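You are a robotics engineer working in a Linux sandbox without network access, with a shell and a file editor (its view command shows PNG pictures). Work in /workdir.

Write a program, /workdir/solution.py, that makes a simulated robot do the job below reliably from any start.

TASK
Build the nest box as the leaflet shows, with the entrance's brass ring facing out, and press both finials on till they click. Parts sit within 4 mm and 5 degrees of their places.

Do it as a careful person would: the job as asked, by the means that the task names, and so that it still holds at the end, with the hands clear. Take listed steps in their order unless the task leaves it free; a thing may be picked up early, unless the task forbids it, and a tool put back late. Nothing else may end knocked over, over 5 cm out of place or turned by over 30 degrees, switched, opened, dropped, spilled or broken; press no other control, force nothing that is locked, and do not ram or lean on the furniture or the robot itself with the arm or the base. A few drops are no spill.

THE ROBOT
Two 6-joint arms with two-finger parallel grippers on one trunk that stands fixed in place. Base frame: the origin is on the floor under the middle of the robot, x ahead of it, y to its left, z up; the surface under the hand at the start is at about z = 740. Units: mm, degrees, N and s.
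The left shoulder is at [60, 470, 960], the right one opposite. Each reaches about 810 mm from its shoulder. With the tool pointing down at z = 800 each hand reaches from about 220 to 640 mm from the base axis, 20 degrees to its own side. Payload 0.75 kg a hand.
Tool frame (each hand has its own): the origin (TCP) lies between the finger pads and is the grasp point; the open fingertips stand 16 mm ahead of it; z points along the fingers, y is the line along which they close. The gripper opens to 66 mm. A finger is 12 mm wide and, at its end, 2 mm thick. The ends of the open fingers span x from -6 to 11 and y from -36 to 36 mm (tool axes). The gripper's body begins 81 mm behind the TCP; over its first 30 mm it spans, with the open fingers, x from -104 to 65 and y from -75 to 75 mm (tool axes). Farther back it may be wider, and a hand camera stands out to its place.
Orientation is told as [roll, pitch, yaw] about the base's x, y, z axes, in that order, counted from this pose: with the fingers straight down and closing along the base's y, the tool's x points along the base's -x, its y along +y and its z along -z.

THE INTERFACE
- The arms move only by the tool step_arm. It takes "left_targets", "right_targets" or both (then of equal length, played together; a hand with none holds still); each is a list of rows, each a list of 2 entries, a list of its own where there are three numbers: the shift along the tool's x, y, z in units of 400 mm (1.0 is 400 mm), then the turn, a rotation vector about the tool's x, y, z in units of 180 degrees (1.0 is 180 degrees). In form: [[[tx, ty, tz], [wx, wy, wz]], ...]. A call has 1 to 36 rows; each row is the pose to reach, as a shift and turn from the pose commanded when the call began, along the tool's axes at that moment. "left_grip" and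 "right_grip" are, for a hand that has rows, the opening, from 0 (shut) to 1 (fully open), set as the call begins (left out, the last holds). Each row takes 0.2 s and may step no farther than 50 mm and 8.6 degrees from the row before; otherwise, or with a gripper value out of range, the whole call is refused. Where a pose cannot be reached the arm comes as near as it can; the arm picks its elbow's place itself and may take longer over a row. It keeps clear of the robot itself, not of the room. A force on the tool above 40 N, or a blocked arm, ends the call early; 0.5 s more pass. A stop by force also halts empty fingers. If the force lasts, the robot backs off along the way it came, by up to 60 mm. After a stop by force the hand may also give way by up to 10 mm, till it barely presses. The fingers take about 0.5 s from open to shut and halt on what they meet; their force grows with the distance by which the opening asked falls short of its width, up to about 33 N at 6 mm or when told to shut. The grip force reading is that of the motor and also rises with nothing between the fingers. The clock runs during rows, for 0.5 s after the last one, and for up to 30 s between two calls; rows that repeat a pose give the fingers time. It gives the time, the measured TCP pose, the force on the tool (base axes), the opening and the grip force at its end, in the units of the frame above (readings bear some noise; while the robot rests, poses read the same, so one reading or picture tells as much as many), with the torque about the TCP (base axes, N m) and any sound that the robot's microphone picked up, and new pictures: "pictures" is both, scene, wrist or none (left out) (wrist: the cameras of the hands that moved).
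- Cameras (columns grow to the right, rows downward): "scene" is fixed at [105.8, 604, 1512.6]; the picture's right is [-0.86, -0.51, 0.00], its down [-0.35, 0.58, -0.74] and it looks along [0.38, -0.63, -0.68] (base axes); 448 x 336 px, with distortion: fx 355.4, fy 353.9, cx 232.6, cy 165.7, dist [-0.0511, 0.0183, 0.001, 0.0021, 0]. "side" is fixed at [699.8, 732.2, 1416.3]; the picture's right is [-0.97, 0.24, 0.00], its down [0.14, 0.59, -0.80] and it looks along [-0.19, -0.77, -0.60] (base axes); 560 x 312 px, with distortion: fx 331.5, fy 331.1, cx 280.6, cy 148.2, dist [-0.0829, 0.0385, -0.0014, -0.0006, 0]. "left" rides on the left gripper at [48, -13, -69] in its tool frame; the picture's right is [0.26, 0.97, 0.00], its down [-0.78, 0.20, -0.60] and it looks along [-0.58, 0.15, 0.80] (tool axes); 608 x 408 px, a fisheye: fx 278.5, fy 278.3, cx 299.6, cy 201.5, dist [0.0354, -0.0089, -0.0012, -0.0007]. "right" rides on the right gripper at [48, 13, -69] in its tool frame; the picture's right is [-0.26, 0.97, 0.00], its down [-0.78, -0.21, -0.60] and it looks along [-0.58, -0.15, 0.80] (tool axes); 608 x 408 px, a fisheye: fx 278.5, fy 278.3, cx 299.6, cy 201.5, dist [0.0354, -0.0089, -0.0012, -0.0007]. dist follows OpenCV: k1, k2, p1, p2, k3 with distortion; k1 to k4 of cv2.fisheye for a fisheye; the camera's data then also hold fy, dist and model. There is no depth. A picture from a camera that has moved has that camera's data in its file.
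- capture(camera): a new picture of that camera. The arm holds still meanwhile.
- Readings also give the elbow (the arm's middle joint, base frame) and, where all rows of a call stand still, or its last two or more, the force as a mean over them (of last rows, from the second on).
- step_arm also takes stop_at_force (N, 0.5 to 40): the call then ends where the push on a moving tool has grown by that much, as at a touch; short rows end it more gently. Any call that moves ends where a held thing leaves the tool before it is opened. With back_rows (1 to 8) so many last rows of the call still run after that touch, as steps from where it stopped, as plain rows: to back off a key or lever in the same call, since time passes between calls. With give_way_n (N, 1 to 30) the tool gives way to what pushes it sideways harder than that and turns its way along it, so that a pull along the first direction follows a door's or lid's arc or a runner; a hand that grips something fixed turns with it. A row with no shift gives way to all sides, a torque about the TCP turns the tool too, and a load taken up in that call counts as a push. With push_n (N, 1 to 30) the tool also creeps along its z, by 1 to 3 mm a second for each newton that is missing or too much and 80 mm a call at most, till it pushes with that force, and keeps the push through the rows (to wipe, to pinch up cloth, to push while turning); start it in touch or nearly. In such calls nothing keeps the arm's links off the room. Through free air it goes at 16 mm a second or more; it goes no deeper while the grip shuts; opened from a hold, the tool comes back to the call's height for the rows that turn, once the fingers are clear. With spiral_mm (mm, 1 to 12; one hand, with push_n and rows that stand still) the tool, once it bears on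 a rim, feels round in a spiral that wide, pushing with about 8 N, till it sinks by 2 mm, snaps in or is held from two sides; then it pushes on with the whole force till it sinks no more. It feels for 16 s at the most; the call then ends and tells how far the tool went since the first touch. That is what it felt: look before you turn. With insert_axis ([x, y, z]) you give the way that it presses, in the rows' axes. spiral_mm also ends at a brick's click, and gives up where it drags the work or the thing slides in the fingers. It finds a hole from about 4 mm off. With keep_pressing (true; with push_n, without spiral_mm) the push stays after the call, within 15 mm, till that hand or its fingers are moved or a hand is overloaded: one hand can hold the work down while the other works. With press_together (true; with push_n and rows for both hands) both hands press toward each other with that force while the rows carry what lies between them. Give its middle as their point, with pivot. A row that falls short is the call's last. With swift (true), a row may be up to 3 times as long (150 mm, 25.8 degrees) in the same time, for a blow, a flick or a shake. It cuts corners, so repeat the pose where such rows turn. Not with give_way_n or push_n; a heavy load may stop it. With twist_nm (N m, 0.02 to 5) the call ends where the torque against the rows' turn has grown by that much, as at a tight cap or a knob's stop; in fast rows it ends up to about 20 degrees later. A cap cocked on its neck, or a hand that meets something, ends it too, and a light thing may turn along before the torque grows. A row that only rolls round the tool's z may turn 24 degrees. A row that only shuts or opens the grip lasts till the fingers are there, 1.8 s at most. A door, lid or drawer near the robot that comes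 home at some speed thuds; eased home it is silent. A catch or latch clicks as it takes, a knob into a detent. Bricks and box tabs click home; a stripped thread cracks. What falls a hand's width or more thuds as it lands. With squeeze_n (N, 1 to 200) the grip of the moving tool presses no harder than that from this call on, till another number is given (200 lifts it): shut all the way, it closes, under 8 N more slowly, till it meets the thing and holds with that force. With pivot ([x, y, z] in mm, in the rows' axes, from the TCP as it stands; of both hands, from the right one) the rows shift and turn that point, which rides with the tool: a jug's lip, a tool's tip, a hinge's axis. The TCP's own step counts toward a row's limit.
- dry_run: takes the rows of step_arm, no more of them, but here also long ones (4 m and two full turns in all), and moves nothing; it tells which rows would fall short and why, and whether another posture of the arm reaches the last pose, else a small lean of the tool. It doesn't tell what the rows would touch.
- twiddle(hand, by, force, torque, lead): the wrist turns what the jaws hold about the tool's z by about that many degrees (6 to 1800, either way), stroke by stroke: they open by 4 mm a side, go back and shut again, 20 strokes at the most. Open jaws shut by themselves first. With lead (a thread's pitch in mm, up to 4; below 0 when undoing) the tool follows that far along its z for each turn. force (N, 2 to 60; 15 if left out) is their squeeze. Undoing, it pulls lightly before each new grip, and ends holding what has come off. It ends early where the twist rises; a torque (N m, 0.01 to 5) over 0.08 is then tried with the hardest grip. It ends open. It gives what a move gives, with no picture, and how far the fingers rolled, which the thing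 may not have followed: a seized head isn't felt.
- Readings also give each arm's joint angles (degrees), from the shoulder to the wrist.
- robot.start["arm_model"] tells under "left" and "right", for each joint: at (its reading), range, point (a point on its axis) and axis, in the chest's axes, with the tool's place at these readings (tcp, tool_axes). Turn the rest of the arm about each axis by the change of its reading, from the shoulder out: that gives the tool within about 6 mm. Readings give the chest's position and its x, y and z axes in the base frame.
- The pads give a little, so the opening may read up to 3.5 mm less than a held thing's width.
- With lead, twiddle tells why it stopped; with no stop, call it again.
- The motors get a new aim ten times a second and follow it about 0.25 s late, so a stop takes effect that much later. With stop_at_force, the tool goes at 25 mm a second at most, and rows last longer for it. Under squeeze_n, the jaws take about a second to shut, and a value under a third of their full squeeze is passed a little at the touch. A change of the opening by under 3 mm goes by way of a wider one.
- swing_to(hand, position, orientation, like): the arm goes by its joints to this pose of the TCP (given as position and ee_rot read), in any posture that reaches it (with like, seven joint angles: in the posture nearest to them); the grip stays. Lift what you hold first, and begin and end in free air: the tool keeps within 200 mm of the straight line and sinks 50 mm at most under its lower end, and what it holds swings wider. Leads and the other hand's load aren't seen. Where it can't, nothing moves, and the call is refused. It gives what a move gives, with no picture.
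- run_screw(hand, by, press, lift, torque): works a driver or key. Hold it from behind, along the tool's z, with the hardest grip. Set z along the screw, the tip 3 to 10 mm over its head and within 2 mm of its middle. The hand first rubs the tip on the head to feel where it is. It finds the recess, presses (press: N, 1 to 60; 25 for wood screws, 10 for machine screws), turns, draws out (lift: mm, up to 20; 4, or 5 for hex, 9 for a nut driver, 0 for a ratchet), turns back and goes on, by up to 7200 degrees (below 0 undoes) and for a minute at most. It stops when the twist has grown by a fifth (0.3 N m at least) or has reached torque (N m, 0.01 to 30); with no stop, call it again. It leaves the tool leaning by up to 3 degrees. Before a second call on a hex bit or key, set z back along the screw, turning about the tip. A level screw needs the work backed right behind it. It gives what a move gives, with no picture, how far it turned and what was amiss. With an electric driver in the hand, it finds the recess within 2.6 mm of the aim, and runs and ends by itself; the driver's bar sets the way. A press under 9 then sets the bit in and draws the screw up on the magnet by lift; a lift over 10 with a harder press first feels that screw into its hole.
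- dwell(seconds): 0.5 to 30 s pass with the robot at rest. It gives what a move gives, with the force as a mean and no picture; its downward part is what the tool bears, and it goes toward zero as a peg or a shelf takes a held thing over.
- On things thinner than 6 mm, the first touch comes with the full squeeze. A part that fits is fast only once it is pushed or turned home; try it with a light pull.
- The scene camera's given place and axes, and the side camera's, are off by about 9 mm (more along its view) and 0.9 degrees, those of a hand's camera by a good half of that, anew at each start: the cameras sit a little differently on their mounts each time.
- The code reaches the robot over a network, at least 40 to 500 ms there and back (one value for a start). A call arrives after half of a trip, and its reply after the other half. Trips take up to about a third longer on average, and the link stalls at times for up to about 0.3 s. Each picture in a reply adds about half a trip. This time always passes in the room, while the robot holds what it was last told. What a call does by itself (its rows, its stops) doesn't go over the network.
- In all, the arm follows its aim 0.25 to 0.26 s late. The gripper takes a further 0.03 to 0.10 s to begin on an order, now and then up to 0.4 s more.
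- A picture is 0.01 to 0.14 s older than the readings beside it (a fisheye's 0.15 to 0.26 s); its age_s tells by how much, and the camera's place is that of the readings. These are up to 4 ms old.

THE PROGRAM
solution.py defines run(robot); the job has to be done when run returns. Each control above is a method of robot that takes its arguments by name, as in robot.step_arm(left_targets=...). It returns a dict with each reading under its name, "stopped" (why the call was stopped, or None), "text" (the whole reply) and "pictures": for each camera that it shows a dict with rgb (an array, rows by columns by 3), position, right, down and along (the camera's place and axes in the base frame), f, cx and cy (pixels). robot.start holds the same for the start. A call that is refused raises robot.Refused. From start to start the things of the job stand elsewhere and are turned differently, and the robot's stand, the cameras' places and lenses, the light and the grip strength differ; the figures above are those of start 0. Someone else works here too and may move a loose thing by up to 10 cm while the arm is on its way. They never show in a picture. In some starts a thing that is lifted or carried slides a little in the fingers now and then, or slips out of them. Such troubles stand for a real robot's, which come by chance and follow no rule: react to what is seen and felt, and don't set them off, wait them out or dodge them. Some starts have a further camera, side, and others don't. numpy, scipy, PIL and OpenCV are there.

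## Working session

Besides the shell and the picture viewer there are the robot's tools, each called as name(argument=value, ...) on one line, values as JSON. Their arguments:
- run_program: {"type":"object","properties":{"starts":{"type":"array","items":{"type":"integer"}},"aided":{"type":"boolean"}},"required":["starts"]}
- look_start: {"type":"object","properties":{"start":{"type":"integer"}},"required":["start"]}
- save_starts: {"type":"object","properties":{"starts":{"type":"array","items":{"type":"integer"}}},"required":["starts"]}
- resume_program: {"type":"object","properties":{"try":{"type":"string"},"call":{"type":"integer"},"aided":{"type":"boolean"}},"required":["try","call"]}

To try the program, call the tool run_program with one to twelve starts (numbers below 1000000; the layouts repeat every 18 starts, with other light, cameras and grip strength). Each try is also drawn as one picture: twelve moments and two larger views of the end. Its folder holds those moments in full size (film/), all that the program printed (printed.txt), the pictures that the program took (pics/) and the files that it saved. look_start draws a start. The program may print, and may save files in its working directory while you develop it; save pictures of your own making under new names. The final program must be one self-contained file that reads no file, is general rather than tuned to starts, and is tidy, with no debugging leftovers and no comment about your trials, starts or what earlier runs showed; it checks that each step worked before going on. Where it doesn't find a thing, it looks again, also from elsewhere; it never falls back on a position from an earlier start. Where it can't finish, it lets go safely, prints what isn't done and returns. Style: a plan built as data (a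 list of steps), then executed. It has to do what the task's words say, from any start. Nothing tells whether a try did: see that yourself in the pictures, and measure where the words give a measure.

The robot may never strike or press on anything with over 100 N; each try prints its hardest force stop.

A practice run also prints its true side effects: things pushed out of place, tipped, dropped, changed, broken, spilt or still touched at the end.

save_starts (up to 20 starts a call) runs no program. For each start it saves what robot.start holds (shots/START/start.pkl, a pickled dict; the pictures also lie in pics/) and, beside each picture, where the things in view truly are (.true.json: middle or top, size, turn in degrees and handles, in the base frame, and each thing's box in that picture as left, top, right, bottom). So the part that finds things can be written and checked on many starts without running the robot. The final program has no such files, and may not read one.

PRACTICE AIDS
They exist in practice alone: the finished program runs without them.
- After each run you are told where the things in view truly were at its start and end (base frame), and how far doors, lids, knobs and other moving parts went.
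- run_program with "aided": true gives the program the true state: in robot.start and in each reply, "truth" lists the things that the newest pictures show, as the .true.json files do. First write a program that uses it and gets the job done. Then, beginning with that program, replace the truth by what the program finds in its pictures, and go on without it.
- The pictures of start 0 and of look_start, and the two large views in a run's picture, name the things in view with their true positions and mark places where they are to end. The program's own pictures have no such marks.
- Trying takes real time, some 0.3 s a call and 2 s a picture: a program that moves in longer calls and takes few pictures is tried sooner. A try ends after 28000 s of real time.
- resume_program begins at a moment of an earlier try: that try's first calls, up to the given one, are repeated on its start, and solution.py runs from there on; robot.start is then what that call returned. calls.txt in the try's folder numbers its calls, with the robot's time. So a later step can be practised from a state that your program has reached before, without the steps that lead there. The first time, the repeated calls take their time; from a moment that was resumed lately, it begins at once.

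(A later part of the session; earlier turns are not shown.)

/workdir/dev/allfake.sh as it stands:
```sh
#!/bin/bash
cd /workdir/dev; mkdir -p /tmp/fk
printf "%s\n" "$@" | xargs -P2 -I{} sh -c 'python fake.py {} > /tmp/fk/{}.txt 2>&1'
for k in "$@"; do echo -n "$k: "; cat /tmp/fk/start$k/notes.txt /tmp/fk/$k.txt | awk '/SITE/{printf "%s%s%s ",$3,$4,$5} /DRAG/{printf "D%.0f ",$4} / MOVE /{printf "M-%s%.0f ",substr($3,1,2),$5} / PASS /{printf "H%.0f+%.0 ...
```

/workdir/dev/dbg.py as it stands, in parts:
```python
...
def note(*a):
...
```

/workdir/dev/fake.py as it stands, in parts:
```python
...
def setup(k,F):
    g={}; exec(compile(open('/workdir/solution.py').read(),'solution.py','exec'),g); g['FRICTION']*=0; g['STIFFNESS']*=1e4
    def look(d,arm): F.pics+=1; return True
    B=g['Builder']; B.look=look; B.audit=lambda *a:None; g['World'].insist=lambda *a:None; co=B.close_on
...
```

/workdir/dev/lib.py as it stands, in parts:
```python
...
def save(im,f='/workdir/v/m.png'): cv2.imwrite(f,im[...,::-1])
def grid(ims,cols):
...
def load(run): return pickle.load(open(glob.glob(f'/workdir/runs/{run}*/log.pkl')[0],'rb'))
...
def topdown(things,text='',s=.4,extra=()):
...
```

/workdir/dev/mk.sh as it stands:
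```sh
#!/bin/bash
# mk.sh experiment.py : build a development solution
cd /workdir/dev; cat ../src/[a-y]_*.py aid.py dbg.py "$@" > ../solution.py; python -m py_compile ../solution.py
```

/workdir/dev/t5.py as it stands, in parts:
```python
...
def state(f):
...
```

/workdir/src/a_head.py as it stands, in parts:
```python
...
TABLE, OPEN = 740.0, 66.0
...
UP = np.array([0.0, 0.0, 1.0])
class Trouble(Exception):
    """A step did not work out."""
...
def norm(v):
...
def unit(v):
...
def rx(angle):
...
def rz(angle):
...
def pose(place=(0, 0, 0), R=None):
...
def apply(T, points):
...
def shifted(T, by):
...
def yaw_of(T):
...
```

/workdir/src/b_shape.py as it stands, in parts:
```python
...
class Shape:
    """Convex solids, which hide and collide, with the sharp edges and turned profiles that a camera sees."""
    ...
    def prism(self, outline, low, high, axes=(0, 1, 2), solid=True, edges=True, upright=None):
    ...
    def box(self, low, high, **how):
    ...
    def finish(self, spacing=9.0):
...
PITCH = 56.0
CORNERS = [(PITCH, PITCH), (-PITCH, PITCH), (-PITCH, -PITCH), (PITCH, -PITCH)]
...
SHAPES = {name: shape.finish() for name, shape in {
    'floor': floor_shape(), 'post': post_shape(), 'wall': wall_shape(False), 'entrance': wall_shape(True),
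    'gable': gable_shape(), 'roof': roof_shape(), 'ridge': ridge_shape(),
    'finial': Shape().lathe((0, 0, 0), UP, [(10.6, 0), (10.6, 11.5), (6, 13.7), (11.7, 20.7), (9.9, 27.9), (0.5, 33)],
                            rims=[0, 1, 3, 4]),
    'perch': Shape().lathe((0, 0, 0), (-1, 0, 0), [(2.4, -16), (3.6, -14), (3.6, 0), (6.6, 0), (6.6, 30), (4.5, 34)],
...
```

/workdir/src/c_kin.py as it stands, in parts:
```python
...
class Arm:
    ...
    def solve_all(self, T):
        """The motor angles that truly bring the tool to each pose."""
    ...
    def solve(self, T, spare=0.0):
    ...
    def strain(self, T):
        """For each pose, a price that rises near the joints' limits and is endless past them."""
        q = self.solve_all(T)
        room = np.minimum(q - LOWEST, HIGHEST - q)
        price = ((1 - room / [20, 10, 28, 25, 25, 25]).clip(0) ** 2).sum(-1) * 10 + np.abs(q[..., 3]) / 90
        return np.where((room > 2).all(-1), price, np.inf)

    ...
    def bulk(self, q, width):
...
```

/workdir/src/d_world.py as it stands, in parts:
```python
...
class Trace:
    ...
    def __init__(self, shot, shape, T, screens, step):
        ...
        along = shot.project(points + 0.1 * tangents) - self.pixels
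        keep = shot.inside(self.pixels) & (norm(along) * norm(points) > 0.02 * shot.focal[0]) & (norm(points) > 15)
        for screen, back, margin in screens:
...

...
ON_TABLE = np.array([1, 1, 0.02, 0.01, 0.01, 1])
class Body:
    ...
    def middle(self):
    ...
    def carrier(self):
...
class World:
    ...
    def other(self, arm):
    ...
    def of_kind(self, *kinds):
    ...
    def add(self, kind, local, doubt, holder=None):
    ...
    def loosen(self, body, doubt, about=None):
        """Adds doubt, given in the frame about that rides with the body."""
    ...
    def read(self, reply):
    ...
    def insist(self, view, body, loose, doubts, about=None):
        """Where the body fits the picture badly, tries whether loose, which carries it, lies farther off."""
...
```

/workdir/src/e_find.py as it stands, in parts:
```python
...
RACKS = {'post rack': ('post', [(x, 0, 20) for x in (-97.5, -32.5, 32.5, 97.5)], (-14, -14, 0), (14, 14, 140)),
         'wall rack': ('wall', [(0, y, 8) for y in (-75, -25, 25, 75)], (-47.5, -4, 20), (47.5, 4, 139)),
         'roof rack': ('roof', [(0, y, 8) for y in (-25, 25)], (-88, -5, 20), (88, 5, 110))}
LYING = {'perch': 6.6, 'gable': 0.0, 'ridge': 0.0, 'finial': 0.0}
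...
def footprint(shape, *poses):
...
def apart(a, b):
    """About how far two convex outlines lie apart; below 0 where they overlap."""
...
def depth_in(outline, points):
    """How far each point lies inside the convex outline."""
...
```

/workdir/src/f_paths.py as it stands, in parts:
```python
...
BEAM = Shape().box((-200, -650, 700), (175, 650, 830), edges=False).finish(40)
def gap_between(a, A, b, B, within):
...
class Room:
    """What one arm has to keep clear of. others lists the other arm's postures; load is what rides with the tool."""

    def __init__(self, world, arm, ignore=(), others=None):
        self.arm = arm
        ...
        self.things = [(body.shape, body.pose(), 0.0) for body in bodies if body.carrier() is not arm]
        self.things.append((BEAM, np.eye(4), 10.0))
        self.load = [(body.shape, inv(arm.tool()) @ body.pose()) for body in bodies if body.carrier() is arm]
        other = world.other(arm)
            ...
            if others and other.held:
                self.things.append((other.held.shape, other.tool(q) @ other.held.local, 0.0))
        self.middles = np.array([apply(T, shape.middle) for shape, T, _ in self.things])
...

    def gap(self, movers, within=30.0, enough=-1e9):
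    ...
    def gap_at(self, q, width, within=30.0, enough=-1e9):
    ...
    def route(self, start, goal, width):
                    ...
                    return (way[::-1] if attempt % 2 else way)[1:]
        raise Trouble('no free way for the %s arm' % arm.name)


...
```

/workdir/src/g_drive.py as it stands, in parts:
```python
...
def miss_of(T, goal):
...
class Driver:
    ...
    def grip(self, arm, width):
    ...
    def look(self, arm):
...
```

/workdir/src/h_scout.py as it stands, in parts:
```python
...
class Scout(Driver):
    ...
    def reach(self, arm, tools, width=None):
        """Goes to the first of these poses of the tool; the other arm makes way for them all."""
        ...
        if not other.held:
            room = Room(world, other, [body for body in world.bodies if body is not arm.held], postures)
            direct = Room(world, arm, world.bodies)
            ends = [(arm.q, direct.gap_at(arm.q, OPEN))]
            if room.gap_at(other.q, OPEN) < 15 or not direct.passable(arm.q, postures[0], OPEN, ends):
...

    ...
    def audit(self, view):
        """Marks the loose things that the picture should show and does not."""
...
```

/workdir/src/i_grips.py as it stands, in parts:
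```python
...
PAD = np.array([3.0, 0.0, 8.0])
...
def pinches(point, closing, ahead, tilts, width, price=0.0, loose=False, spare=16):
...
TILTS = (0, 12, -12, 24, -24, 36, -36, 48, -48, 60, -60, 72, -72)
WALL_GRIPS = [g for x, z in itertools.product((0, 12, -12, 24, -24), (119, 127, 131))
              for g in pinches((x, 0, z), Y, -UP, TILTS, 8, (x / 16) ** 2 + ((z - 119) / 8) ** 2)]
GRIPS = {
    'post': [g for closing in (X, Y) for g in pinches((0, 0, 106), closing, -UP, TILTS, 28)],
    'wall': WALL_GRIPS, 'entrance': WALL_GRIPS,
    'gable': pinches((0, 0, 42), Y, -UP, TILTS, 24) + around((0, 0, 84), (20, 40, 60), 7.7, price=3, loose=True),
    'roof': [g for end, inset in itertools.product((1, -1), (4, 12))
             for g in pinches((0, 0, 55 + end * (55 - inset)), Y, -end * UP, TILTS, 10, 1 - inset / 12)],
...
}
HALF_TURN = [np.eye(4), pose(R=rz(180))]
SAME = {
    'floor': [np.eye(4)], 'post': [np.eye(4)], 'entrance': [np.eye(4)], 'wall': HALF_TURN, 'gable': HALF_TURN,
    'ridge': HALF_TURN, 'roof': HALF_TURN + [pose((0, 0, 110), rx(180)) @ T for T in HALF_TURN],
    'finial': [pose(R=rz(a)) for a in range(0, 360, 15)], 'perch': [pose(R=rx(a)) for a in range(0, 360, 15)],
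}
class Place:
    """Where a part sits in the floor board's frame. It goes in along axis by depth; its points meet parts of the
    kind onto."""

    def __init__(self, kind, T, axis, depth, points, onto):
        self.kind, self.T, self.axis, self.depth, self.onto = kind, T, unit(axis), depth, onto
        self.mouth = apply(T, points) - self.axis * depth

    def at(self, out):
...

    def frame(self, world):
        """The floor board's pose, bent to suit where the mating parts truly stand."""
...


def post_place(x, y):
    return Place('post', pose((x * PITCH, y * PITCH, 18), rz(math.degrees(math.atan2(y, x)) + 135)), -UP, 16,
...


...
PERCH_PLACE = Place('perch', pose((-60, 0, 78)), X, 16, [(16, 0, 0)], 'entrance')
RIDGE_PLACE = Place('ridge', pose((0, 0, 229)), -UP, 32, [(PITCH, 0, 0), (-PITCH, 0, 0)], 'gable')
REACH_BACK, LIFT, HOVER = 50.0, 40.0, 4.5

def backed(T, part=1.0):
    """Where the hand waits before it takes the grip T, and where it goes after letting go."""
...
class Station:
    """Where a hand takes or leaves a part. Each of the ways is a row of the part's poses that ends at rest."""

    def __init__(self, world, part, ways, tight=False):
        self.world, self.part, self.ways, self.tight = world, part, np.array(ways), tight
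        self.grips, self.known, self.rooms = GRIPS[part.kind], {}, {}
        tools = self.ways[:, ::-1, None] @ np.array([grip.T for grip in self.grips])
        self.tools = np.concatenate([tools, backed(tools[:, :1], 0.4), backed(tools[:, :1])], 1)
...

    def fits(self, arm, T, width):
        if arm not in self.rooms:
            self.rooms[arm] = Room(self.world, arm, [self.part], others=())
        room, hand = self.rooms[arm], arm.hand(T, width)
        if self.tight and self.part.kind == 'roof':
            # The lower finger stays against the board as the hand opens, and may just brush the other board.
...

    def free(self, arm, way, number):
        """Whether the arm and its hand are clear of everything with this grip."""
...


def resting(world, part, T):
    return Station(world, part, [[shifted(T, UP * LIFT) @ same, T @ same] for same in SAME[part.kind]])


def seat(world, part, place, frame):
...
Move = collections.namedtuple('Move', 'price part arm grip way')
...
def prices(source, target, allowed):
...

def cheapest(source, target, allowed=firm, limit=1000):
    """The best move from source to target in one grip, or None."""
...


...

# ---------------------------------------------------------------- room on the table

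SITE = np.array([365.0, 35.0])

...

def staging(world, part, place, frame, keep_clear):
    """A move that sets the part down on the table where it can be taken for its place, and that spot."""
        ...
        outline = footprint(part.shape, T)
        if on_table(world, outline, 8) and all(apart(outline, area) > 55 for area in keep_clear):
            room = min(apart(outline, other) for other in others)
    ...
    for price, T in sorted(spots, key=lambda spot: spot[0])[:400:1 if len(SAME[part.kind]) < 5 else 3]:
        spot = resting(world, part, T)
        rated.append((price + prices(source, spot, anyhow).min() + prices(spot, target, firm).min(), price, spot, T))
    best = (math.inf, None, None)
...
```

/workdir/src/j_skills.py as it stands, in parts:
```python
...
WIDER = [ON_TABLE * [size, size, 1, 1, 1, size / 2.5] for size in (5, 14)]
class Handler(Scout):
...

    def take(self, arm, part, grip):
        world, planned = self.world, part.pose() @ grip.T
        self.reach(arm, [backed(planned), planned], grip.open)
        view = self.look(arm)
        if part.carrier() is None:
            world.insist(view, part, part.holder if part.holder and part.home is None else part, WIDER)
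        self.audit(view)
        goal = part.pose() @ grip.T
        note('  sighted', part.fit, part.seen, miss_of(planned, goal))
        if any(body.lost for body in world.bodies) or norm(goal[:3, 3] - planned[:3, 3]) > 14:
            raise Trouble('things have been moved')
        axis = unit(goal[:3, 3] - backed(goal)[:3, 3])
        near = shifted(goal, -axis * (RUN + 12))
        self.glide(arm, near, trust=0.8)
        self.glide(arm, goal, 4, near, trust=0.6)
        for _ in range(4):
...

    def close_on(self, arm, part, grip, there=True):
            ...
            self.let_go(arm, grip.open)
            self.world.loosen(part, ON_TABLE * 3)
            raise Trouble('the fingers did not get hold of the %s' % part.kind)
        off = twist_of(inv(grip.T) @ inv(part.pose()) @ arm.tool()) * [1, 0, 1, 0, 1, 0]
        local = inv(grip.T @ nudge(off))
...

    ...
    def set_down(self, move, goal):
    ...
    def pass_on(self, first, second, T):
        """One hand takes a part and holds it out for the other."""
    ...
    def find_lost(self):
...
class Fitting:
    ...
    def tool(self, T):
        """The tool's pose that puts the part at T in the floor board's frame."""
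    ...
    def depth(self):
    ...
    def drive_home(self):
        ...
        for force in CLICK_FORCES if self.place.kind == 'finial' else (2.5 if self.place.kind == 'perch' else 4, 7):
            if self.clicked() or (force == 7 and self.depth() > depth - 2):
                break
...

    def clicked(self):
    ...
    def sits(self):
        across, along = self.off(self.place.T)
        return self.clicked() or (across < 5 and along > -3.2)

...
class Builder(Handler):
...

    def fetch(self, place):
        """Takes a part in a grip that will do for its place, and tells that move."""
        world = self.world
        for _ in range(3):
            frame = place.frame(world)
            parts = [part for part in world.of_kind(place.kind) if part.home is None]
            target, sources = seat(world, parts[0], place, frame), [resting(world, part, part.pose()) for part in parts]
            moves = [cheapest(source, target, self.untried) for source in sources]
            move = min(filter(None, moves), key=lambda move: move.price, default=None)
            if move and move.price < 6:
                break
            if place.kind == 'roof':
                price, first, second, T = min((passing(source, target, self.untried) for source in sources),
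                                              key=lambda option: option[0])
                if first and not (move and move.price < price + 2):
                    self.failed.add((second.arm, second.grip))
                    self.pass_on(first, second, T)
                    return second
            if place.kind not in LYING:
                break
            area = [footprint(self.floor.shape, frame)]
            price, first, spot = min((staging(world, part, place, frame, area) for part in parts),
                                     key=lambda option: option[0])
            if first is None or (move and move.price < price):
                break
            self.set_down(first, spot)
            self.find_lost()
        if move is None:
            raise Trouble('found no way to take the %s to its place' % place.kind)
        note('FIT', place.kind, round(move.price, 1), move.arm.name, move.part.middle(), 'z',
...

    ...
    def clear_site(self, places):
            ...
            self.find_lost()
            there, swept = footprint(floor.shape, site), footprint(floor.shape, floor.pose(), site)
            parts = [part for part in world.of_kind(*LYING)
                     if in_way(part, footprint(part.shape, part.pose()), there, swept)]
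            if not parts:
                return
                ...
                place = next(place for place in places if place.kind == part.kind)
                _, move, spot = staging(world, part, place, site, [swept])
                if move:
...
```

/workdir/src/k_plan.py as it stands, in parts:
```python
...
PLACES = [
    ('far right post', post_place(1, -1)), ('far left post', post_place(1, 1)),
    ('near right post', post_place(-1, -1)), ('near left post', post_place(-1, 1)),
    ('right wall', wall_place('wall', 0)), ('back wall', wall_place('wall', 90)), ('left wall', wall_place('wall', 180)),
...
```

```bash
cd /workdir/dev; python t5.py /tmp/fk/start9/k1.pkl 0 16 4 | sed -n 3,17p; python - <<'E'
from t5 import *
np.set_printoptions(precision=0)
w=state('/tmp/fk/start9/k1.pkl'); a=w.arms[1]; place=PLACES[0][1]; fr=place.frame(w)
part=w.of_kind('post')[1]; src,tg=resting(w,part,part.pose()),seat(w,part,place,fr)
for n,g in enumerate(src.grips):
    T=src.tools[0,0,n]
    if T[1,2]>.7: print(T[:3,2]*100,[a.solve_all(t) for t in src.tools[0,:,n]],src.price[a][0,n],tg.price[a][0,n])
E
```

```text
part [492. 115. 828.] 90.0 14
l 2.5 [  0.   0. 106.] z [  0. -59. -81.] q [ 48.  46.  56.  29.  54. 126.] | palm-wall | palm-post
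l 2.7 [  0.   0. 106.] z [  0. -74. -67.] q [ 46.  43.  67.  48.  43. -72.] | palm-entrance | 
l 2.7 [  0.   0. 106.] z [  0. -74. -67.] q [ 46.  42.  68.  49.  43. 106.] | palm-entrance,palm-wall | palm-post
l 3.0 [  0.   0. 106.] z [  0. -59. -81.] q [ 49.  47.  54.  28.  55. -53.] | palm-entrance | 
l 4.1 [  0.   0. 106.] z [  0. -87. -50.] q [ 44.  42.  75.  75.  40. -97.] | palm-entrance,palm-wall | palm-post
l 4.1 [  0.   0. 106.] z [  0. -87. -50.] q [44. 42. 76. 76. 40. 81.] | palm-entrance,palm-wall | palm-post
l 5.4 [  0.   0. 106.] z [  0. -95. -31.] q [  43.   44.   80.   99.   45. -121.] | f-entrance,palm-entrance,palm-wall | fore-post,palm-post
l 5.4 [  0.   0. 106.] z [  0. -95. -31.] q [43. 44. 81. 99. 45. 58.] | f-entrance,palm-entrance,palm-wall | fore-post,palm-post
l 5.8 [  0.   0. 106.] z [ 87.   0. -50.] q [ 71.  54.  52. -64.  66. -85.] | palm-post | 
l 6.1 [  0.   0. 106.] z [ 87.   0. -50.] q [ 71.  54.  51. -64.  66.  94.] | palm-post | 
l 7.3 [  0.   0. 106.] z [ 95.   0. -31.] q [ 72.  56.  55. -79.  68. 106.] | palm-post | 
l 7.6 [  0.   0. 106.] z [ 74.   0. -67.] q [ 69.  55.  45. -48.  68. -98.] | palm-post | 
l 7.7 [  0.   0. 106.] z [ 95.   0. -31.] q [ 73.  57.  55. -79.  68. -73.] | palm-post | 
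l 8.3 [  0.   0. 106.] z [ 74.   0. -67.] q [ 68.  55.  43. -48.  69.  81.] | palm-post | 
[  0.  74. -67.] [array([45., nan, nan, nan, nan, nan]), array([45., nan, nan, nan, nan, nan]), array([44., nan, nan, nan, nan, nan]), array([ 43.,  62.,  27.,  39.,  60., -57.])] inf 0.7287824975520195
[  0.  74. -67.] [array([45., nan, nan, nan, nan, nan]), array([45., nan, nan, nan, nan, nan]), array([ 44.,  69.,  19.,  38.,  60., 124.]), array([ 43.,  61.,  31.,  40.,  58., 121.])] inf 0.7378877299625761
[  0.  87. -50.] [array([ 43.,  66.,  35.,  59.,  48., -76.]), array([ 43.,  63.,  33.,  55.,  50., -71.]), array([ 42.,  61.,  41.,  60.,  47., -79.]), array([ 41.,  55.,  48.,  62.,  48., -81.])] inf 0.9614975080727984
[  0.  87. -50.] [array([ 43.,  65.,  37.,  60.,  47., 102.]), array([ 43.,  62.,  35.,  56.,  49., 107.]), array([ 42.,  61.,  43.,  61.,  47., 100.]), array([41., 55., 50., 63., 48., 97.])] inf 0.9682271702203926
[  0.  95. -31.] [array([ 42.,  65.,  44.,  83.,  45., -99.]), array([ 42.,  61.,  44.,  80.,  46., -94.]), array([  41.,   61.,   50.,   85.,   46., -102.]), array([  39.,   55.,   57.,   86.,   48., -104.])] inf 1.1248534274410011
[  0.  95. -31.] [array([42., 65., 45., 84., 45., 79.]), array([42., 61., 45., 81., 46., 84.]), array([41., 61., 51., 86., 46., 77.]), array([39., 55., 58., 86., 48., 74.])] inf 1.1285987332161966
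```

```bash
cd /workdir/src; python - <<'E'
s=open('i_grips.py').read()
def rep(a,b,cnt=1):
    global s
    assert s.count(a)>=1,a
    s=s.replace(a,b)
rep("""              for g in pinches((x, 0, z), Y, -UP, TILTS, 8, (x / 16) ** 2 + ((z - 119) / 8) ** 2)]
GRIPS = {
    'post': [g for closing in (X, Y) for g in pinches((0, 0, 106), closing, -UP, TILTS, 28)],
""","""              for g in pinches((x, 0, z), Y, -UP, TILTS, 8, (x / 16) ** 2 + ((z - 119) / 8) ** 2)]
WALL_GRIPS += [g for x in (36, -36) for g in pinches((x, 0, 119), Y, -UP, TILTS, 8, 2, loose=True)]
GRIPS = {
    'post': [g for closing, z in itertools.product((X, Y), (106, 72, 128))
             for g in pinches((0, 0, z), closing, -UP, TILTS, 28, abs(z - 106) / 12, loose=z > 110)],
""")
rep("""HALF_TURN = [np.eye(4)""","""GRIPS = {kind: [g for g in grips if gap_between(SHAPES['palm'], g.T, SHAPES[kind], np.eye(4), 12) > 10]
         for kind, grips in GRIPS.items()}
HALF_TURN = [np.eye(4)""")
rep("""    \"\"\"Where a part sits in the floor board's frame. It goes in along axis by depth; its points meet parts of the
    kind onto.\"\"\"

    def __init__(self, kind, T, axis, depth, points, onto):
        self.kind, self.T, self.axis, self.depth, self.onto = kind, T, unit(axis), depth, onto
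        self.mouth = apply(T, points) - self.axis * depth
""","""    \"\"\"Where a part sits in the floor board's frame. It goes in along axis by depth; its points meet parts of the
    kind onto. It may be let go while it is short of its seat by slack.\"\"\"

    def __init__(self, kind, T, axis, depth, points, onto, slack=3.2):
        self.kind, self.T, self.axis, self.depth, self.onto, self.slack = kind, T, unit(axis), depth, onto, slack
        self.mouth = apply(T, points) - self.axis * depth
""")
rep("""def post_place(x, y):""","""class Berth(Place):
    \"\"\"The slot in a rack that a part came from.\"\"\"

    def __init__(self, kind, rack, T):
        points = [(0, 0, -16)] if kind == 'post' else [(46, 0, 0), (-46, 0, 0)]
        super().__init__(kind, T, -UP, 16 if kind == 'post' else 20, points, None)
        self.rack = rack

    def frame(self, world):
        return self.rack.pose()


def post_place(x, y):""")
rep("""[(PITCH, 0, 0), (-PITCH, 0, 0)], 'gable')
REACH""","""[(PITCH, 0, 0), (-PITCH, 0, 0)], 'gable', slack=7)
HOUSE = Shape().box((-95, -80, 0), (80, 80, 160), edges=False).prism(
    [(-100, 150), (100, 150), (0, 270)], -88, 88, axes=(1, 2, 0), edges=False).finish(15)
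REACH""")
rep("""    \"\"\"Where a hand takes or leaves a part. Each of the ways is a row of the part's poses that ends at rest.\"\"\"

    def __init__(self, world, part, ways, tight=False):
        self.world, self.part, self.ways, self.tight = world, part, np.array(ways), tight
        self.grips, self.known, self.rooms = GRIPS[part.kind], {}, {}
""","""    \"\"\"Where a hand takes or leaves a part. Each of the ways is a row of the part's poses that ends at rest. With a
    site, the hand also keeps clear of the house that is to stand there.\"\"\"

    def __init__(self, world, part, ways, tight=False, site=None):
        self.world, self.part, self.ways, self.tight, self.site = world, part, np.array(ways), tight, site
        self.grips, self.known, self.rooms = GRIPS[part.kind], {}, {}
""")
rep("""    def fits(self, arm, T, width):
        if arm not in self.rooms:
            self.rooms[arm] = Room(self.world, arm, [self.part], others=())
        room, hand = self.rooms[arm], arm.hand(T, width)
""","""    def room(self, arm):
        if arm not in self.rooms:
            planned = [] if self.site is None else [(HOUSE, self.site, 0.0)]
            self.rooms[arm] = Room(self.world, arm, [self.part], (), planned)
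        return self.rooms[arm]

    def fits(self, arm, T, width):
        room, hand = self.room(arm), arm.hand(T, width)
""")
rep("""def resting(world, part, T):
    return Station(world, part, [[shifted(T, UP * LIFT) @ same, T @ same] for same in SAME[part.kind]])
""","""def resting(world, part, T, site=None):
    return Station(world, part, [[shifted(T, UP * LIFT) @ same, T @ same] for same in SAME[part.kind]], site=site)
""")
a=s.index("def cheapest("); b=s.index("# ---------------------------------------------------------------- room on the table")
s=s[:a]+'''def moves(source, target, allowed=firm, limit=1000):
    """Yields the moves from source to target in one grip, the best first."""
    total = prices(source, target, allowed)
    for index in np.argsort(total, None)[:min(limit, np.isfinite(total).sum())]:
        side, way, number = np.unravel_index(index, total.shape)
        arm = source.world.arms[side]
        if source.free(arm, 0, number) and target.free(arm, way, number):
            yield Move(total[side, way, number], source.part, arm, source.grips[number], way)


def cheapest(*arguments):
    return next(moves(*arguments), None)


def arms_apart(T, *both):
    """Whether the arms of two moves keep clear of each other while both grip the part at T."""
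    ours, theirs = (move.arm.bulk(move.arm.solve(T @ move.grip.T), move.grip.open) for move in both)
    return all(gap_between(*a, *b, 21) > 20 for a, b in itertools.product(ours, theirs))


def passing(source, target, allowed):
    """The price, the two moves and the pose in the air by which a part goes from one hand to the other."""
    world, part, options = source.world, source.part, []
    rolls = (90, -90) if part.kind == 'roof' else (0,)
    for x, z, roll, yaw in itertools.product((300, 370), (900, 980, 1060), rolls, range(0, 360, 30)):
        T = pose((x, 0, z), rz(yaw) @ rx(roll)) @ pose(-part.shape.middle)
        if source.room(world.arms[0]).gap([(part.shape, T)]) > 25:
            air = Station(world, part, [[T]])
            least = prices(source, air, anyhow).min((1, 2))[::-1] + prices(air, target, allowed).min((1, 2))
            options.append((least.min(), world.arms[1 - least.argmin()], air, T))
    best = (math.inf, None, None, None)
    for least, giver, air, T in sorted(options, key=lambda option: option[0]):
        if least + 2 >= best[0]:
            break
        takes = moves(air, target, lambda arm, grip: arm is not giver and allowed(arm, grip), 150)
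        for second in itertools.islice(takes, 6):
            gives = moves(source, air, lambda arm, grip: arm is giver
                          and norm(apply(grip.T, PAD) - apply(second.grip.T, PAD)) > 34, 60)
            first = next((move for move in gives if arms_apart(T, move, second)), None)
            if first and first.price + second.price < best[0]:
                best = (first.price + second.price, first, second, T)
    return best


'''+s[b:]
a=s.index("SITE = np.array"); b=s.index("def staging(")
s=s[:a]+'''SITE, SITE_YAW = np.array([365.0, 45.0]), -12.0


def on_table(world, outline, margin):
    return depth_in(world.table, outline).min() >= margin


def site_for(world):
    """Where both arms can work on the floor board, with its mortises over the table and nothing fixed in its way."""
    floor, best = world.of_kind('floor')[0], (math.inf, None)
    outlines = [footprint(body.shape, body.pose()) for body in world.of_kind('leaflet', *RACKS)]
    yaw = max(SITE_YAW, yaw_of(floor.pose()) - 25)
    for x, y in itertools.product(range(330, 500, 5), range(-60, 121, 5)):
        T = pose((x, y, TABLE), rz(yaw))
        if on_table(world, apply(T, np.pad(CORNERS, ((0, 0), (0, 1)))), 8):
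            there, swept = footprint(floor.shape, T), footprint(floor.shape, floor.pose(), T)
            price = (((x, y) - SITE) ** 2 / [600, 400]).sum()
            price += sum(max(0.0, 25 - apart(outline, there)) ** 2 / 30 + 100 * (apart(outline, swept) < 0)
                         for outline in outlines)
            best = min(best, (price, T), key=lambda option: option[0])
    if best[1] is None:
        raise Trouble('no room on the table to build')
    return best[1]


def in_way(world, part, site, swept):
    """Whether a loose part lies where the floor board has to pass, or too near the site to be taken later."""
    outline = footprint(part.shape, part.pose())
    if apart(outline, swept) < 12:
        return True
    if apart(outline, footprint(HOUSE, site)) > 90:
        return False
    later = resting(world, part, part.pose(), site)
    move = cheapest(later, later, anyhow)
    return move is None or move.price > 6


'''+s[b:]
rep("""def staging(world, part, place, frame, keep_clear):""","""def staging(world, part, place, frame, area):""")
rep("""all(apart(outline, area) > 55 for area in keep_clear)""","""apart(outline, area) > 55""")
rep("""        spot = resting(world, part, T)
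""","""        spot = resting(world, part, T, frame)
""")
open('i_grips.py','w').write(s)

s=open('f_paths.py').read()
rep("""    \"\"\"What one arm has to keep clear of. others lists the other arm's postures; load is what rides with the tool.\"\"\"

    def __init__(self, world, arm, ignore=(), others=None):""","""    \"\"\"What one arm has to keep clear of. others lists the other arm's postures; load is what rides with the tool.\"\"\"

    def __init__(self, world, arm, ignore=(), others=None, planned=()):""")
rep("""        self.things.append((BEAM, np.eye(4), 10.0))
""","""        self.things += [(BEAM, np.eye(4), 10.0), *planned]
""")
rep("""other.tool(q) @ other.held.local, 0.0))""","""other.tool(q) @ other.held.local, 20.0))""")
open('f_paths.py','w').write(s)

s=open('h_scout.py').read()
rep("""            room = Room(world, other, [body for body in world.bodies if body is not arm.held], postures)
            direct = Room(world, arm, world.bodies)
""","""            standing = [body for body in world.bodies if body is not arm.held]
            room, direct = Room(world, other, standing, postures), Room(world, arm, standing)
""")
open('h_scout.py','w').write(s)

s=open('d_world.py').read()
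rep("& (norm(points) > 15)","& (norm(points) > 35)")
open('d_world.py','w').write(s)

s=open('j_skills.py').read()
a=s.index("    def take(self"); b=s.index("        axis = unit(goal[:3, 3] - backed")
s=s[:a]+'''    def take(self, arm, part, grip):
        world, planned = self.world, part.pose() @ grip.T
        self.reach(arm, [backed(planned), planned], grip.open)
        view = self.look(arm)
        if part.holder is None:
            world.insist(view, part, part, WIDER[:1])
            part.lost = part.fit < 0.45 or norm((part.pose() @ grip.T - planned)[:3, 3]) > 14
        elif part.carrier() is None:
            world.insist(view, part, part.holder, WIDER)
        self.audit(view)
        goal = part.pose() @ grip.T
        note('  sighted', part.fit, part.seen, miss_of(planned, goal))
        if any(body.lost for body in world.bodies) or norm(goal[:3, 3] - planned[:3, 3]) > 14:
            raise Trouble('things have been moved')
'''+s[b:]
rep("""            self.world.loosen(part, ON_TABLE * 3)
""","""            self.world.loosen(part, ON_TABLE * 3)
            part.lost = part.holder is None
""")
rep("""        return self.clicked() or (across < 5 and along > -3.2)""","""        return self.clicked() or (across < 5 and along > -self.place.slack)""")
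rep("""(force == 7 and self.depth() > depth - 2)""","""(force == 7 and self.depth() > depth + 1.2 - self.place.slack)""")
a=s.index("    def fetch(self"); b=s.index("        if move is None:\n            raise Trouble('found no way to take")
s=s[:a]+'''    def fetch(self, place):
        """Takes a part in a grip that will do for its place, and tells that move."""
        world = self.world
        for _ in range(3):
            frame = place.frame(world)
            parts = [part for part in world.of_kind(place.kind) if part.home is None]
            target, sources = seat(world, parts[0], place, frame), [resting(world, part, part.pose()) for part in parts]
            move = min(filter(None, (cheapest(source, target, self.untried) for source in sources)),
                       key=lambda move: move.price, default=None)
            direct = move.price if move else math.inf
            if direct < 8:
                break
            if place.kind not in ('finial', 'perch'):
                price, first, second, T = min((passing(source, target, self.untried) for source in sources),
                                              key=lambda option: option[0])
                if price + 3 < direct:
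                    self.failed.add((second.arm, second.grip))
                    self.pass_on(first, second, T)
                    return second
            if place.kind not in LYING:
                break
            area = footprint(self.floor.shape, frame)
            price, first, spot = min((staging(world, part, place, frame, area) for part in parts),
                                     key=lambda option: option[0])
            if price >= direct:
                break
            self.set_down(first, spot)
            self.find_lost()
'''+s[b:]
rep("""            there, swept = footprint(floor.shape, site), footprint(floor.shape, floor.pose(), site)
            parts = [part for part in world.of_kind(*LYING)
                     if in_way(part, footprint(part.shape, part.pose()), there, swept)]
""","""            swept = footprint(floor.shape, floor.pose(), site)
            parts = [part for part in world.of_kind(*LYING) if in_way(world, part, site, swept)]
""")
rep("staging(world, part, place, site, [swept])","staging(world, part, place, site, swept)")
open('j_skills.py','w').write(s)
E
cd ../dev; python - <<'E'
from lib import *
print({k:len(v) for k,v in GRIPS.items()})
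E
./mk.sh; time ./allfake.sh 0 1 3 4 5 7 8 9
```

```text
{'post': 144, 'wall': 430, 'entrance': 430, 'gable': 170, 'roof': 72, 'ridge': 94, 'finial': 240, 'perch': 14, 'floor': 80}
0: [380.35.] M-pe0 <3 TROUBLE things have been moved> t 20 <FAILED AttributeError("'bool' object has no attribute 'settl> cpu 6 pics 2
1: [365.45.] M-ga0 <3 TROUBLE things have been moved> t 19 <FAILED AttributeError("'bool' object has no attribute 'settl> cpu 12 pics 2
3: [365.45.] M-ga1 <3 TROUBLE things have been moved> t 20 <FAILED AttributeError("'bool' object has no attribute 'settl> cpu 12 pics 2
4: [430.45.] M-pe0 <3 TROUBLE things have been moved> t 22 <FAILED AttributeError("'bool' object has no attribute 'settl> cpu 8 pics 2
5: [365.45.] M-ga2 <3 TROUBLE things have been moved> t 19 <FAILED AttributeError("'bool' object has no attribute 'settl> cpu 12 pics 2
7: [365.45.] M-ga0 <3 TROUBLE things have been moved> t 22 <FAILED AttributeError("'bool' object has no attribute 'settl> cpu 17 pics 2
8: [380.45.] M-pe0 <4 TROUBLE things have been moved> t 22 <FAILED AttributeError("'bool' object has no attribute 'settl> cpu 6 pics 2
9: [380.-10.] M-pe1 <4 TROUBLE things have been moved> t 23 <FAILED AttributeError("'bool' object has no attribute 'settl> cpu 5 pics 2
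real	0m43.423s
user	1m18.931s
sys	0m1.039s
```

```bash
cd /workdir/dev; sed -i 's/def look(d,arm): F.pics+=1; return True/def look(d,arm):\n        F.pics+=1\n        for b in d.world.bodies: b.fit,b.seen=1.,100\n        return True/' fake.py; ./mk.sh; time ./allfake.sh 0 1 3 4 5 7 8 9
```

```text
0: [380.35.] M-pe0 D1 pL2 pL0 pL1 pL2 wL8 wL14 wL0 eL0 pR3 gR2 M-ga4 gR1 rR1 H1+2 H6+2 fR2 fR1 t 930 cpu 42 pics 97
1: [365.45.] M-ga0 M-pe0 M-ri3 M-fi0 D0 pL1 pL0 pL0 pL0 wL3 wL4 wL0 eL0 pR5 gR1 M-ga5 gR1 rR1 H1+2 rL1 fL1 fR1 t 994 cpu 63 pics 104
3: [365.45.] M-ga1 M-ri1 M-fi0 M-fi0 <48 TROUBLE found no way to clear the table> [365.45.] <48 TROUBLE found no way to clear the table> [365.45.] <48 TROUBLE found no way to clear the table> [365.45.] <48 TROUBLE found no way to clear the table> t 135 cpu 44 pics 12
4: [430.45.] M-pe0 D0 pL4 pL1 pL1 pL3 wL11 H12+7 wL1 eL1 pL2 H4+5 M-ga5 gR2 rR2 H1+2 H8+3 fR2 fR2 t 1038 cpu 75 pics 101
5: [365.45.] M-ga2 M-pe4 M-fi0 <36 TROUBLE found no way to clear the table> [365.45.] <36 TROUBLE found no way to clear the table> [365.45.] <36 TROUBLE found no way to clear the table> [365.45.] <36 TROUBLE found no way to clear the table> t 95 cpu 29 pics 9
7: [365.45.] M-ga0 M-pe0 M-fi1 <30 TROUBLE no free way for the left arm> t 79 cpu 13 pics 7
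8: [380.45.] M-pe0 M-fi0 M-fi0 D4 pL2 pL0 pL0 pL2 wL6 wL11 wL0 eL0 pR7 M-ga1 gR2 M-ga5 gR1 rR1 H1+2 H5+3 fL1 fR1 t 1069 cpu 50 pics 106
9: [380.-10.] M-pe1 D0 pL9 pL1 pL2 pL3 wL12 H7+3 wL2 eL1 pL1 gR1 gR7 rR1 H1+2 rR4 fR1 t 879 cpu 61 pics 89
real	3m22.125s
user	6m16.435s
sys	0m1.913s
```

```bash
cd /workdir/dev; cat > t14.py <<'E'
from t5 import *
np.set_printoptions(precision=0)
w=state(sys.argv[1]); place=PLACES[int(sys.argv[2])][1]; fr=place.frame(w); print('site',fr[:2,3])
for part in [p for p in w.of_kind(place.kind) if p.home is None]:
    src,tg=resting(w,part,part.pose()),seat(w,part,place,fr); print('part',part.middle(),round(yaw_of(part.pose())))
    for m in itertools.islice(moves(src,tg),int(sys.argv[3])):
        n=src.grips.index(m.grip); a=m.arm
        i=a.strain(src.tools[0,:,n]).argmax(); j=a.strain(tg.tools[m.way,:,n]).argmax()
        print(' ',a.name[0],'%.1f = %.1f + %.1f + %.1f'%(m.price,src.price[a][0,n],tg.price[a][m.way,n],m.grip.price),apply(m.grip.T,PAD),'z',tg.tools[m.way,0,n][:3,2]*100,i,a.solve(src.tools[0,i,n]),j,a.solve(tg.tools[m.way,j,n]))
E
python t14.py /tmp/fk/start0/k5.pkl 4 2;python t14.py /tmp/fk/start0/k6.pkl 5 2; python t14.py /tmp/fk/start8/k9.pkl 8 3; python t14.py /tmp/fk/start9/k1.pkl 0 1
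```

```text
site [380.  35.]
part [510. 305. 818.] 0
  l 7.6 = 0.9 + 5.8 + 0.9 [-12.   0. 119.] z [ 40.  -8. -91.] 0 [ 25.  17. 108. -18.  35.  38.] 2 [ 65.  36.  43. -19.  87.  52.]
  l 7.9 = 0.8 + 6.7 + 0.4 [  0.   0. 119.] z [ 40.  -8. -91.] 0 [  24.   18.  106.  -17.   35. -143.] 2 [  65.   37.   41.  -19.   87. -129.]
part [510. 355. 818.] 0
  l 8.3 = 1.6 + 5.8 + 0.9 [-12.   0. 119.] z [ 40.  -8. -91.] 0 [ 18.  14. 112. -14.  31.  28.] 2 [ 65.  36.  43. -19.  87.  52.]
  l 10.0 = 2.9 + 6.7 + 0.4 [  0.   0. 119.] z [ 40.  -8. -91.] 0 [  18.   16.  111.  -14.   32. -152.] 2 [  65.   37.   41.  -19.   87. -129.]
part [510. 405. 818.] 0
  l 9.0 = 2.3 + 5.8 + 0.9 [-12.   0. 119.] z [ 40.  -8. -91.] 0 [ 10.  12. 115.  -9.  29.  17.] 2 [ 65.  36.  43. -19.  87.  52.]
  l 11.0 = 1.9 + 8.7 + 0.4 [  0.   0. 119.] z [ 40.  -8. -91.] 0 [ 10.  14. 112.  -8.  30.  16.] 2 [ 64.  38.  38. -19.  88.  50.]
site [380.  35.]
part [510. 355. 818.] 0
  l 14.1 = 8.8 + 3.0 + 2.4 [-12.   0. 127.] z [-12. -57. -81.] 0 [ 20.  11. 121. -40.  18.  55.] 2 [ 38.  33.  50.  32.  81. -64.]
  l 14.5 = 8.5 + 4.1 + 1.8 [  0.   0. 127.] z [-12. -57. -81.] 0 [ 19.  12. 118. -38.  18.  52.] 2 [ 40.  35.  47.  32.  81. -63.]
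part [510. 405. 818.] 0
site [380.  45.]
part [ 451. -150.  747.] 0
  r 6.8 = 0.3 + 6.4 + 0.1 [-19.   0.   4.] z [ 24.  -5. -97.] 0 [  44.   39.   93.  -16.   39. -124.] 4 [ 71.  53.  42. -14.  84. -95.]
  r 7.0 = 2.1 + 4.6 + 0.4 [-19.   0.   4.] z [ 40.  -8. -91.] 0 [  47.   38.  100.  -36.   31. -103.] 4 [ 75.  52.  46. -24.  82. -89.]
  r 7.1 = 1.9 + 4.8 + 0.4 [-19.   0.   4.] z [ 40.  -8. -91.] 0 [ 47.  38.  99. -35.  31.  75.] 4 [ 75.  52.  45. -24.  82.  90.]
site [380. -10.]
part [427. 115. 828.] -90
part [492. 115. 828.] 90
  l 8.8 = 0.5 + 7.5 + 0.8 [  0.   0. 106.] z [ 58. -10. -81.] 0 [  49.   32.   88.  -41.   42. -104.] 2 [  65.   54.   40.  -32.   67. -117.]
part [557. 115. 828.] 0
part [622. 115. 828.] -90
```

```bash
cd /workdir/dev; python - <<'E'
from t5 import *
ims=[]
for k in (3,5,7):
  for f in ('k0','last'):
    w=state(f'/tmp/fk/start{k}/{f}.pkl'); S=site_for(w); sw=footprint(SHAPES['floor'],w.of_kind('floor')[0].pose(),S)
    ims.append(topdown([(b.kind,b.pose()) for b in w.bodies],f'{k} {f}',.45,[sw,w.table]))
    if f=='last': print(k,[(b.kind,b.middle()) for b in w.of_kind(*LYING) if b.carrier() is None and in_way(w,b,S,sw)])
save(grid(ims,2))
E
grep -h "MOVE \|TROUBLE" /tmp/fk/start{3,5,7}/notes.txt | cut -c1-140
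```

```text
3 [('perch', array([338. , 176. , 746.6]))]
5 [('ridge', array([401., -89., 751.]))]
7 [('finial', array([381.98,  84.89, 756.5 ]))]
2 MOVE gable right 1.24 [ 4.6  0.  49.2] [447.  -18.  791.5] [ 400. -390.] 0.0
13 MOVE ridge left 1.03 [-0.5  0.  22.5] [359. -59. 751.] [340. 480.] -90.0
25 MOVE finial left 0.33 [ 3.5 -3.5 20. ] [394.6 125.  756.5] [280. 330.] -30.0
37 MOVE finial right 0.03 [ 2.1  2.1 21. ] [282.  -27.4 756.5] [ 280. -150.] -15.0
48 TROUBLE found no way to clear the table
48 TROUBLE found no way to clear the table
48 TROUBLE found no way to clear the table
48 TROUBLE found no way to clear the table
2 MOVE gable right 2.28 [ 4.6  0.  49.2] [483.  -72.  791.5] [ 400. -450.] 0.0
13 MOVE perch left 4.45 [-16.   0.  12.] [342.  142.  746.6] [310. 360.] 30.0
25 MOVE finial right 0.22 [ 1.3  4.8 20. ] [285.8 -60.1 756.5] [ 280. -180.] -45.0
36 TROUBLE found no way to clear the table
36 TROUBLE found no way to clear the table
36 TROUBLE found no way to clear the table
36 TROUBLE found no way to clear the table
2 MOVE gable right 0.27 [-1.3  0.  50.4] [391.  -23.  791.5] [ 340. -150.] 0.0
13 MOVE perch right 0.0 [-16.   0.  12.] [281.   -9.  746.6] [ 460. -210.] 0.0
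25 MOVE finial left 0.98 [-0.  -6.6 18.4] [388.5 151.7 756.5] [310. 480.] 135.0
30 TROUBLE no free way for the left arm
```

View /workdir/v/m.png

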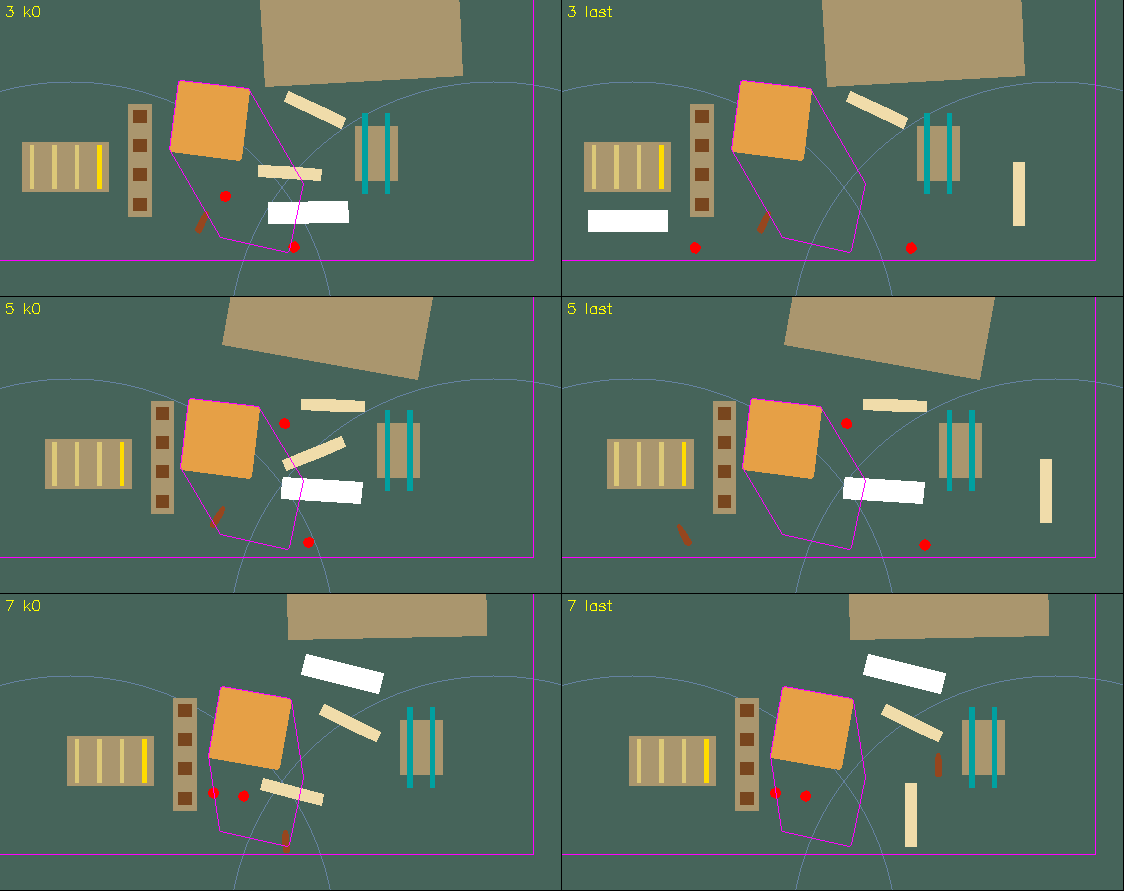

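```bash
cd /workdir/src; python - <<'E'
s=open('i_grips.py').read()
a=s.index("def staging(")
s=s[:a]+'''def free_spots(world, part, area):
    """Poses on the table where the part would lie clear of the area and of all else, the handiest first."""
    others = [footprint(body.shape, body.pose()) for body in world.bodies if body is not part] + [area]
    yaws = {'finial': [0], 'perch': [-40, -10, 20]}.get(part.kind, range(0, 180, 30))
    spots = []
    for x, y, yaw in itertools.product(range(250, 641, 30), range(-570, 631, 30), yaws):
        T = pose((x, y, TABLE + LYING.get(part.kind, 0)), rz(yaw))
        outline = footprint(part.shape, T)
        if math.hypot(x - 60, abs(y) - 470) < 640 and on_table(world, outline, 10):
            if all(apart(outline, other) > 22 for other in others):
                room = min(apart(outline, other) for other in others)
                spots.append((norm(T[:2, 3] - part.middle()[:2]) / 200 + 80 / room, T))
    return sorted(spots, key=lambda spot: spot[0])


def staging(world, part, place, frame, area):
    """The price, a move that sets the part down where it can well be taken for its place, and that spot."""
    source, target = resting(world, part, part.pose()), seat(world, part, place, frame)
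    spots, rated, detour = free_spots(world, part, area), [], 12
    for price, T in spots[:80] + spots[80::1 + len(spots) // 160]:
        spot = resting(world, part, T, frame)
        least = price + prices(source, spot, anyhow).min() + min(detour, prices(spot, target, firm).min())
        rated.append((least, price, spot, T))
    best = (math.inf, None, None)
    for least, price, spot, T in sorted(rated, key=lambda option: option[0]):
        if least + 1 >= best[0]:
            break
        first = cheapest(source, spot, anyhow, 200)
        if first:
            second = cheapest(spot, target, firm, 200)
            price += first.price + min(detour, second.price if second else detour)
            best = min(best, (price, first, T @ SAME[part.kind][first.way]), key=lambda option: option[0])
    return best


'''
s=s.replace("np.array([365.0, 45.0]), -12.0","np.array([365.0, 45.0]), -5.0")
open('i_grips.py','w').write(s)
s=open('c_kin.py').read()
s=s.replace("price = ((1 - room / [20, 10, 28, 25, 25, 25]).clip(0) ** 2).sum(-1) * 10","price = (1 - room / [20, 10, 28, 25, 18, 25]).clip(0) ** 2 @ [10, 10, 10, 10, 6, 10]")
open('c_kin.py','w').write(s)
E
cd ../dev; python - <<'E'
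from t5 import *
np.set_printoptions(precision=0)
w=state('/tmp/fk/start7/last.pkl'); a=w.arms[0]; room=Room(w,a)
for dz in (0,10,20,30,50,95,140):
    q=a.solve(shifted(a.tool(),UP*dz)); print(dz,q,q is not None and room.gap_at(q,a.width))
print(a.tool())
E
tail -12 /tmp/fk/start7/notes.txt | cut -c1-150; python - <<'E'
import pickle
s=pickle.load(open('/workdir/shots/0/start.pkl','rb'))['arm_model']['left']
print([j['range'] for j in s['joints']] if 'joints' in s else s)
E
```

```text
0 [ 53.  49.  68. -19.  86. -35.] 27.31963882044731
10 [ 53.  48.  68. -19.  88. -36.] 29.99957210689807
20 [ 53.  47.  68. -19.  89. -36.] 30.0
30 [ 53.  46.  67. -19.  90. -36.] 30.0
50 [ 53.  45.  67. -19.  92. -37.] 30.0
95 [ 53.  41.  64. -19.  98. -39.] 30.0
140 [ 53.  39.  59. -20. 105. -42.] 30.0
[[  0.   1.   0. 388.]
 [  1.  -0.   0. 145.]
 [  1.   0.  -1. 798.]
 [  0.   0.   0.   1.]]
15   sighted 1.0 100 [0. 0. 0. 0. 0. 0.]
17   at grip 0.0 0.0
18   width 12.2 0
20   held 1.0 [-0.  0. -0.  0.  0.  0.] 12.2
22   down [ 0. -0.  1.  0.  0.  0.]
25 MOVED 1.0 [ 0. -0.  0.  0.  0.  0.]
25 MOVE finial left 0.98 [-0.  -6.6 18.4] [388.5 151.7 756.5] [310. 480.] 135.0
26   sighted 1.0 100 [0. 0. 0. 0. 0. 0.]
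28   at grip 0.0 -0.0
29   width 21 0
30 TROUBLE no free way for the left arm
30 KEPT last time 79.2
{'at': [60.83, 20.2, 0.0, 60.12, 0.06, 100.33, 60.75], 'range': [[-175.0, 175.0], [-104.0, 70.0], [0.0, 0.0], [2.0, 178.0], [-175.0, 175.0], [-105.0, 126.0], [-175.0, 175.0]], 'point': [[60.0, 470.0, -48.0], [60.0, 470.0, 0.0], [60.0, 470.0, 0.0], [137.7, 330.7, 261.0], [233.8, 158.6, 294.6], [281.9, 72.5, 311.4], [281.2, 73.5, 206.7]], 'axis': [[0.0, 0.0, -1.0], [0.8732, 0.4874, 0.0], [0.0, 0.0, 0.0], [0.8732, 0.4874, 0.0], [-0.4804, 0.8608, -0.1682], [0.8733, 0.4872, -0.001], [0.0064, -0.0094, 0.9999]], 'slides': [False, False, False, False, False, False, False], 'tcp': [280.7, 74.4, 111.7], 'tool_axes': [[-1.0, 0.0007, 0.0056], [0.0008, 1.0, 0.0094], [-0.0056, 0.0094, -0.9999]]}
```

```bash
cd /workdir/src; python - <<'E'
s=open('f_paths.py').read()
s=s.replace("""        raise Trouble('no free way for""","""        note('  no way', *ends[0], *ends[1], len(trees[0]), len(trees[1]))
        raise Trouble('no free way for""")
open('f_paths.py','w').write(s)
E
cd ../dev; ./mk.sh; time ./allfake.sh 3 5 7 0; grep -h "no way" /tmp/fk/start7/notes.txt
```

```text
3: [365.45.] M-ga1 M-pe2 M-ri1 M-fi0 M-fi0 D0 pL1 pL0 pL0 pL0 wL4 wL2 wL0 eL0 pL1 gR1 M-ga5 gR1 rR0 H1+2 rL1 fL1 fR1 t 1033 cpu 86 pics 107
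5: [365.45.] M-ga2 M-pe0 M-ri4 M-fi5 M-fi0 M-fi0 D0 pL1 pL0 pL0 pL0 wL4 wL2 wL0 eL0 M-pe0 pL0 gR1 M-ga5 gR1 rR0 H1+2 rL1 fR2 fR1 t 1133 cpu 110 pics 113
7: [365.45.] M-ga0 M-pe0 M-fi1 <30 TROUBLE no free way for the left arm> t 81 cpu 39 pics 7
0: [375.35.] M-pe0 D1 pL2 pL0 pL1 pL2 wL7 wL6 wL0 eL0 pR1 gR2 M-ga4 gR1 rR0 H1+2 H4+2 fR2 fR1 t 914 cpu 59 pics 97
30   no way [ 52.8  49.4  68.1 -19.   86.4 -35.3] 27.32 [ -6.6  20.  126.4   4.7  63.4   5.2] 20.15 1 105
30   no way [ 52.8  49.4  68.1 -19.   86.4 -35.3] 27.32 [ 52.8  49.4  68.1 -19.   86.4 -35.3] 27.32 1 1
real	3m4.061s
user	4m45.759s
sys	0m9.432s
```

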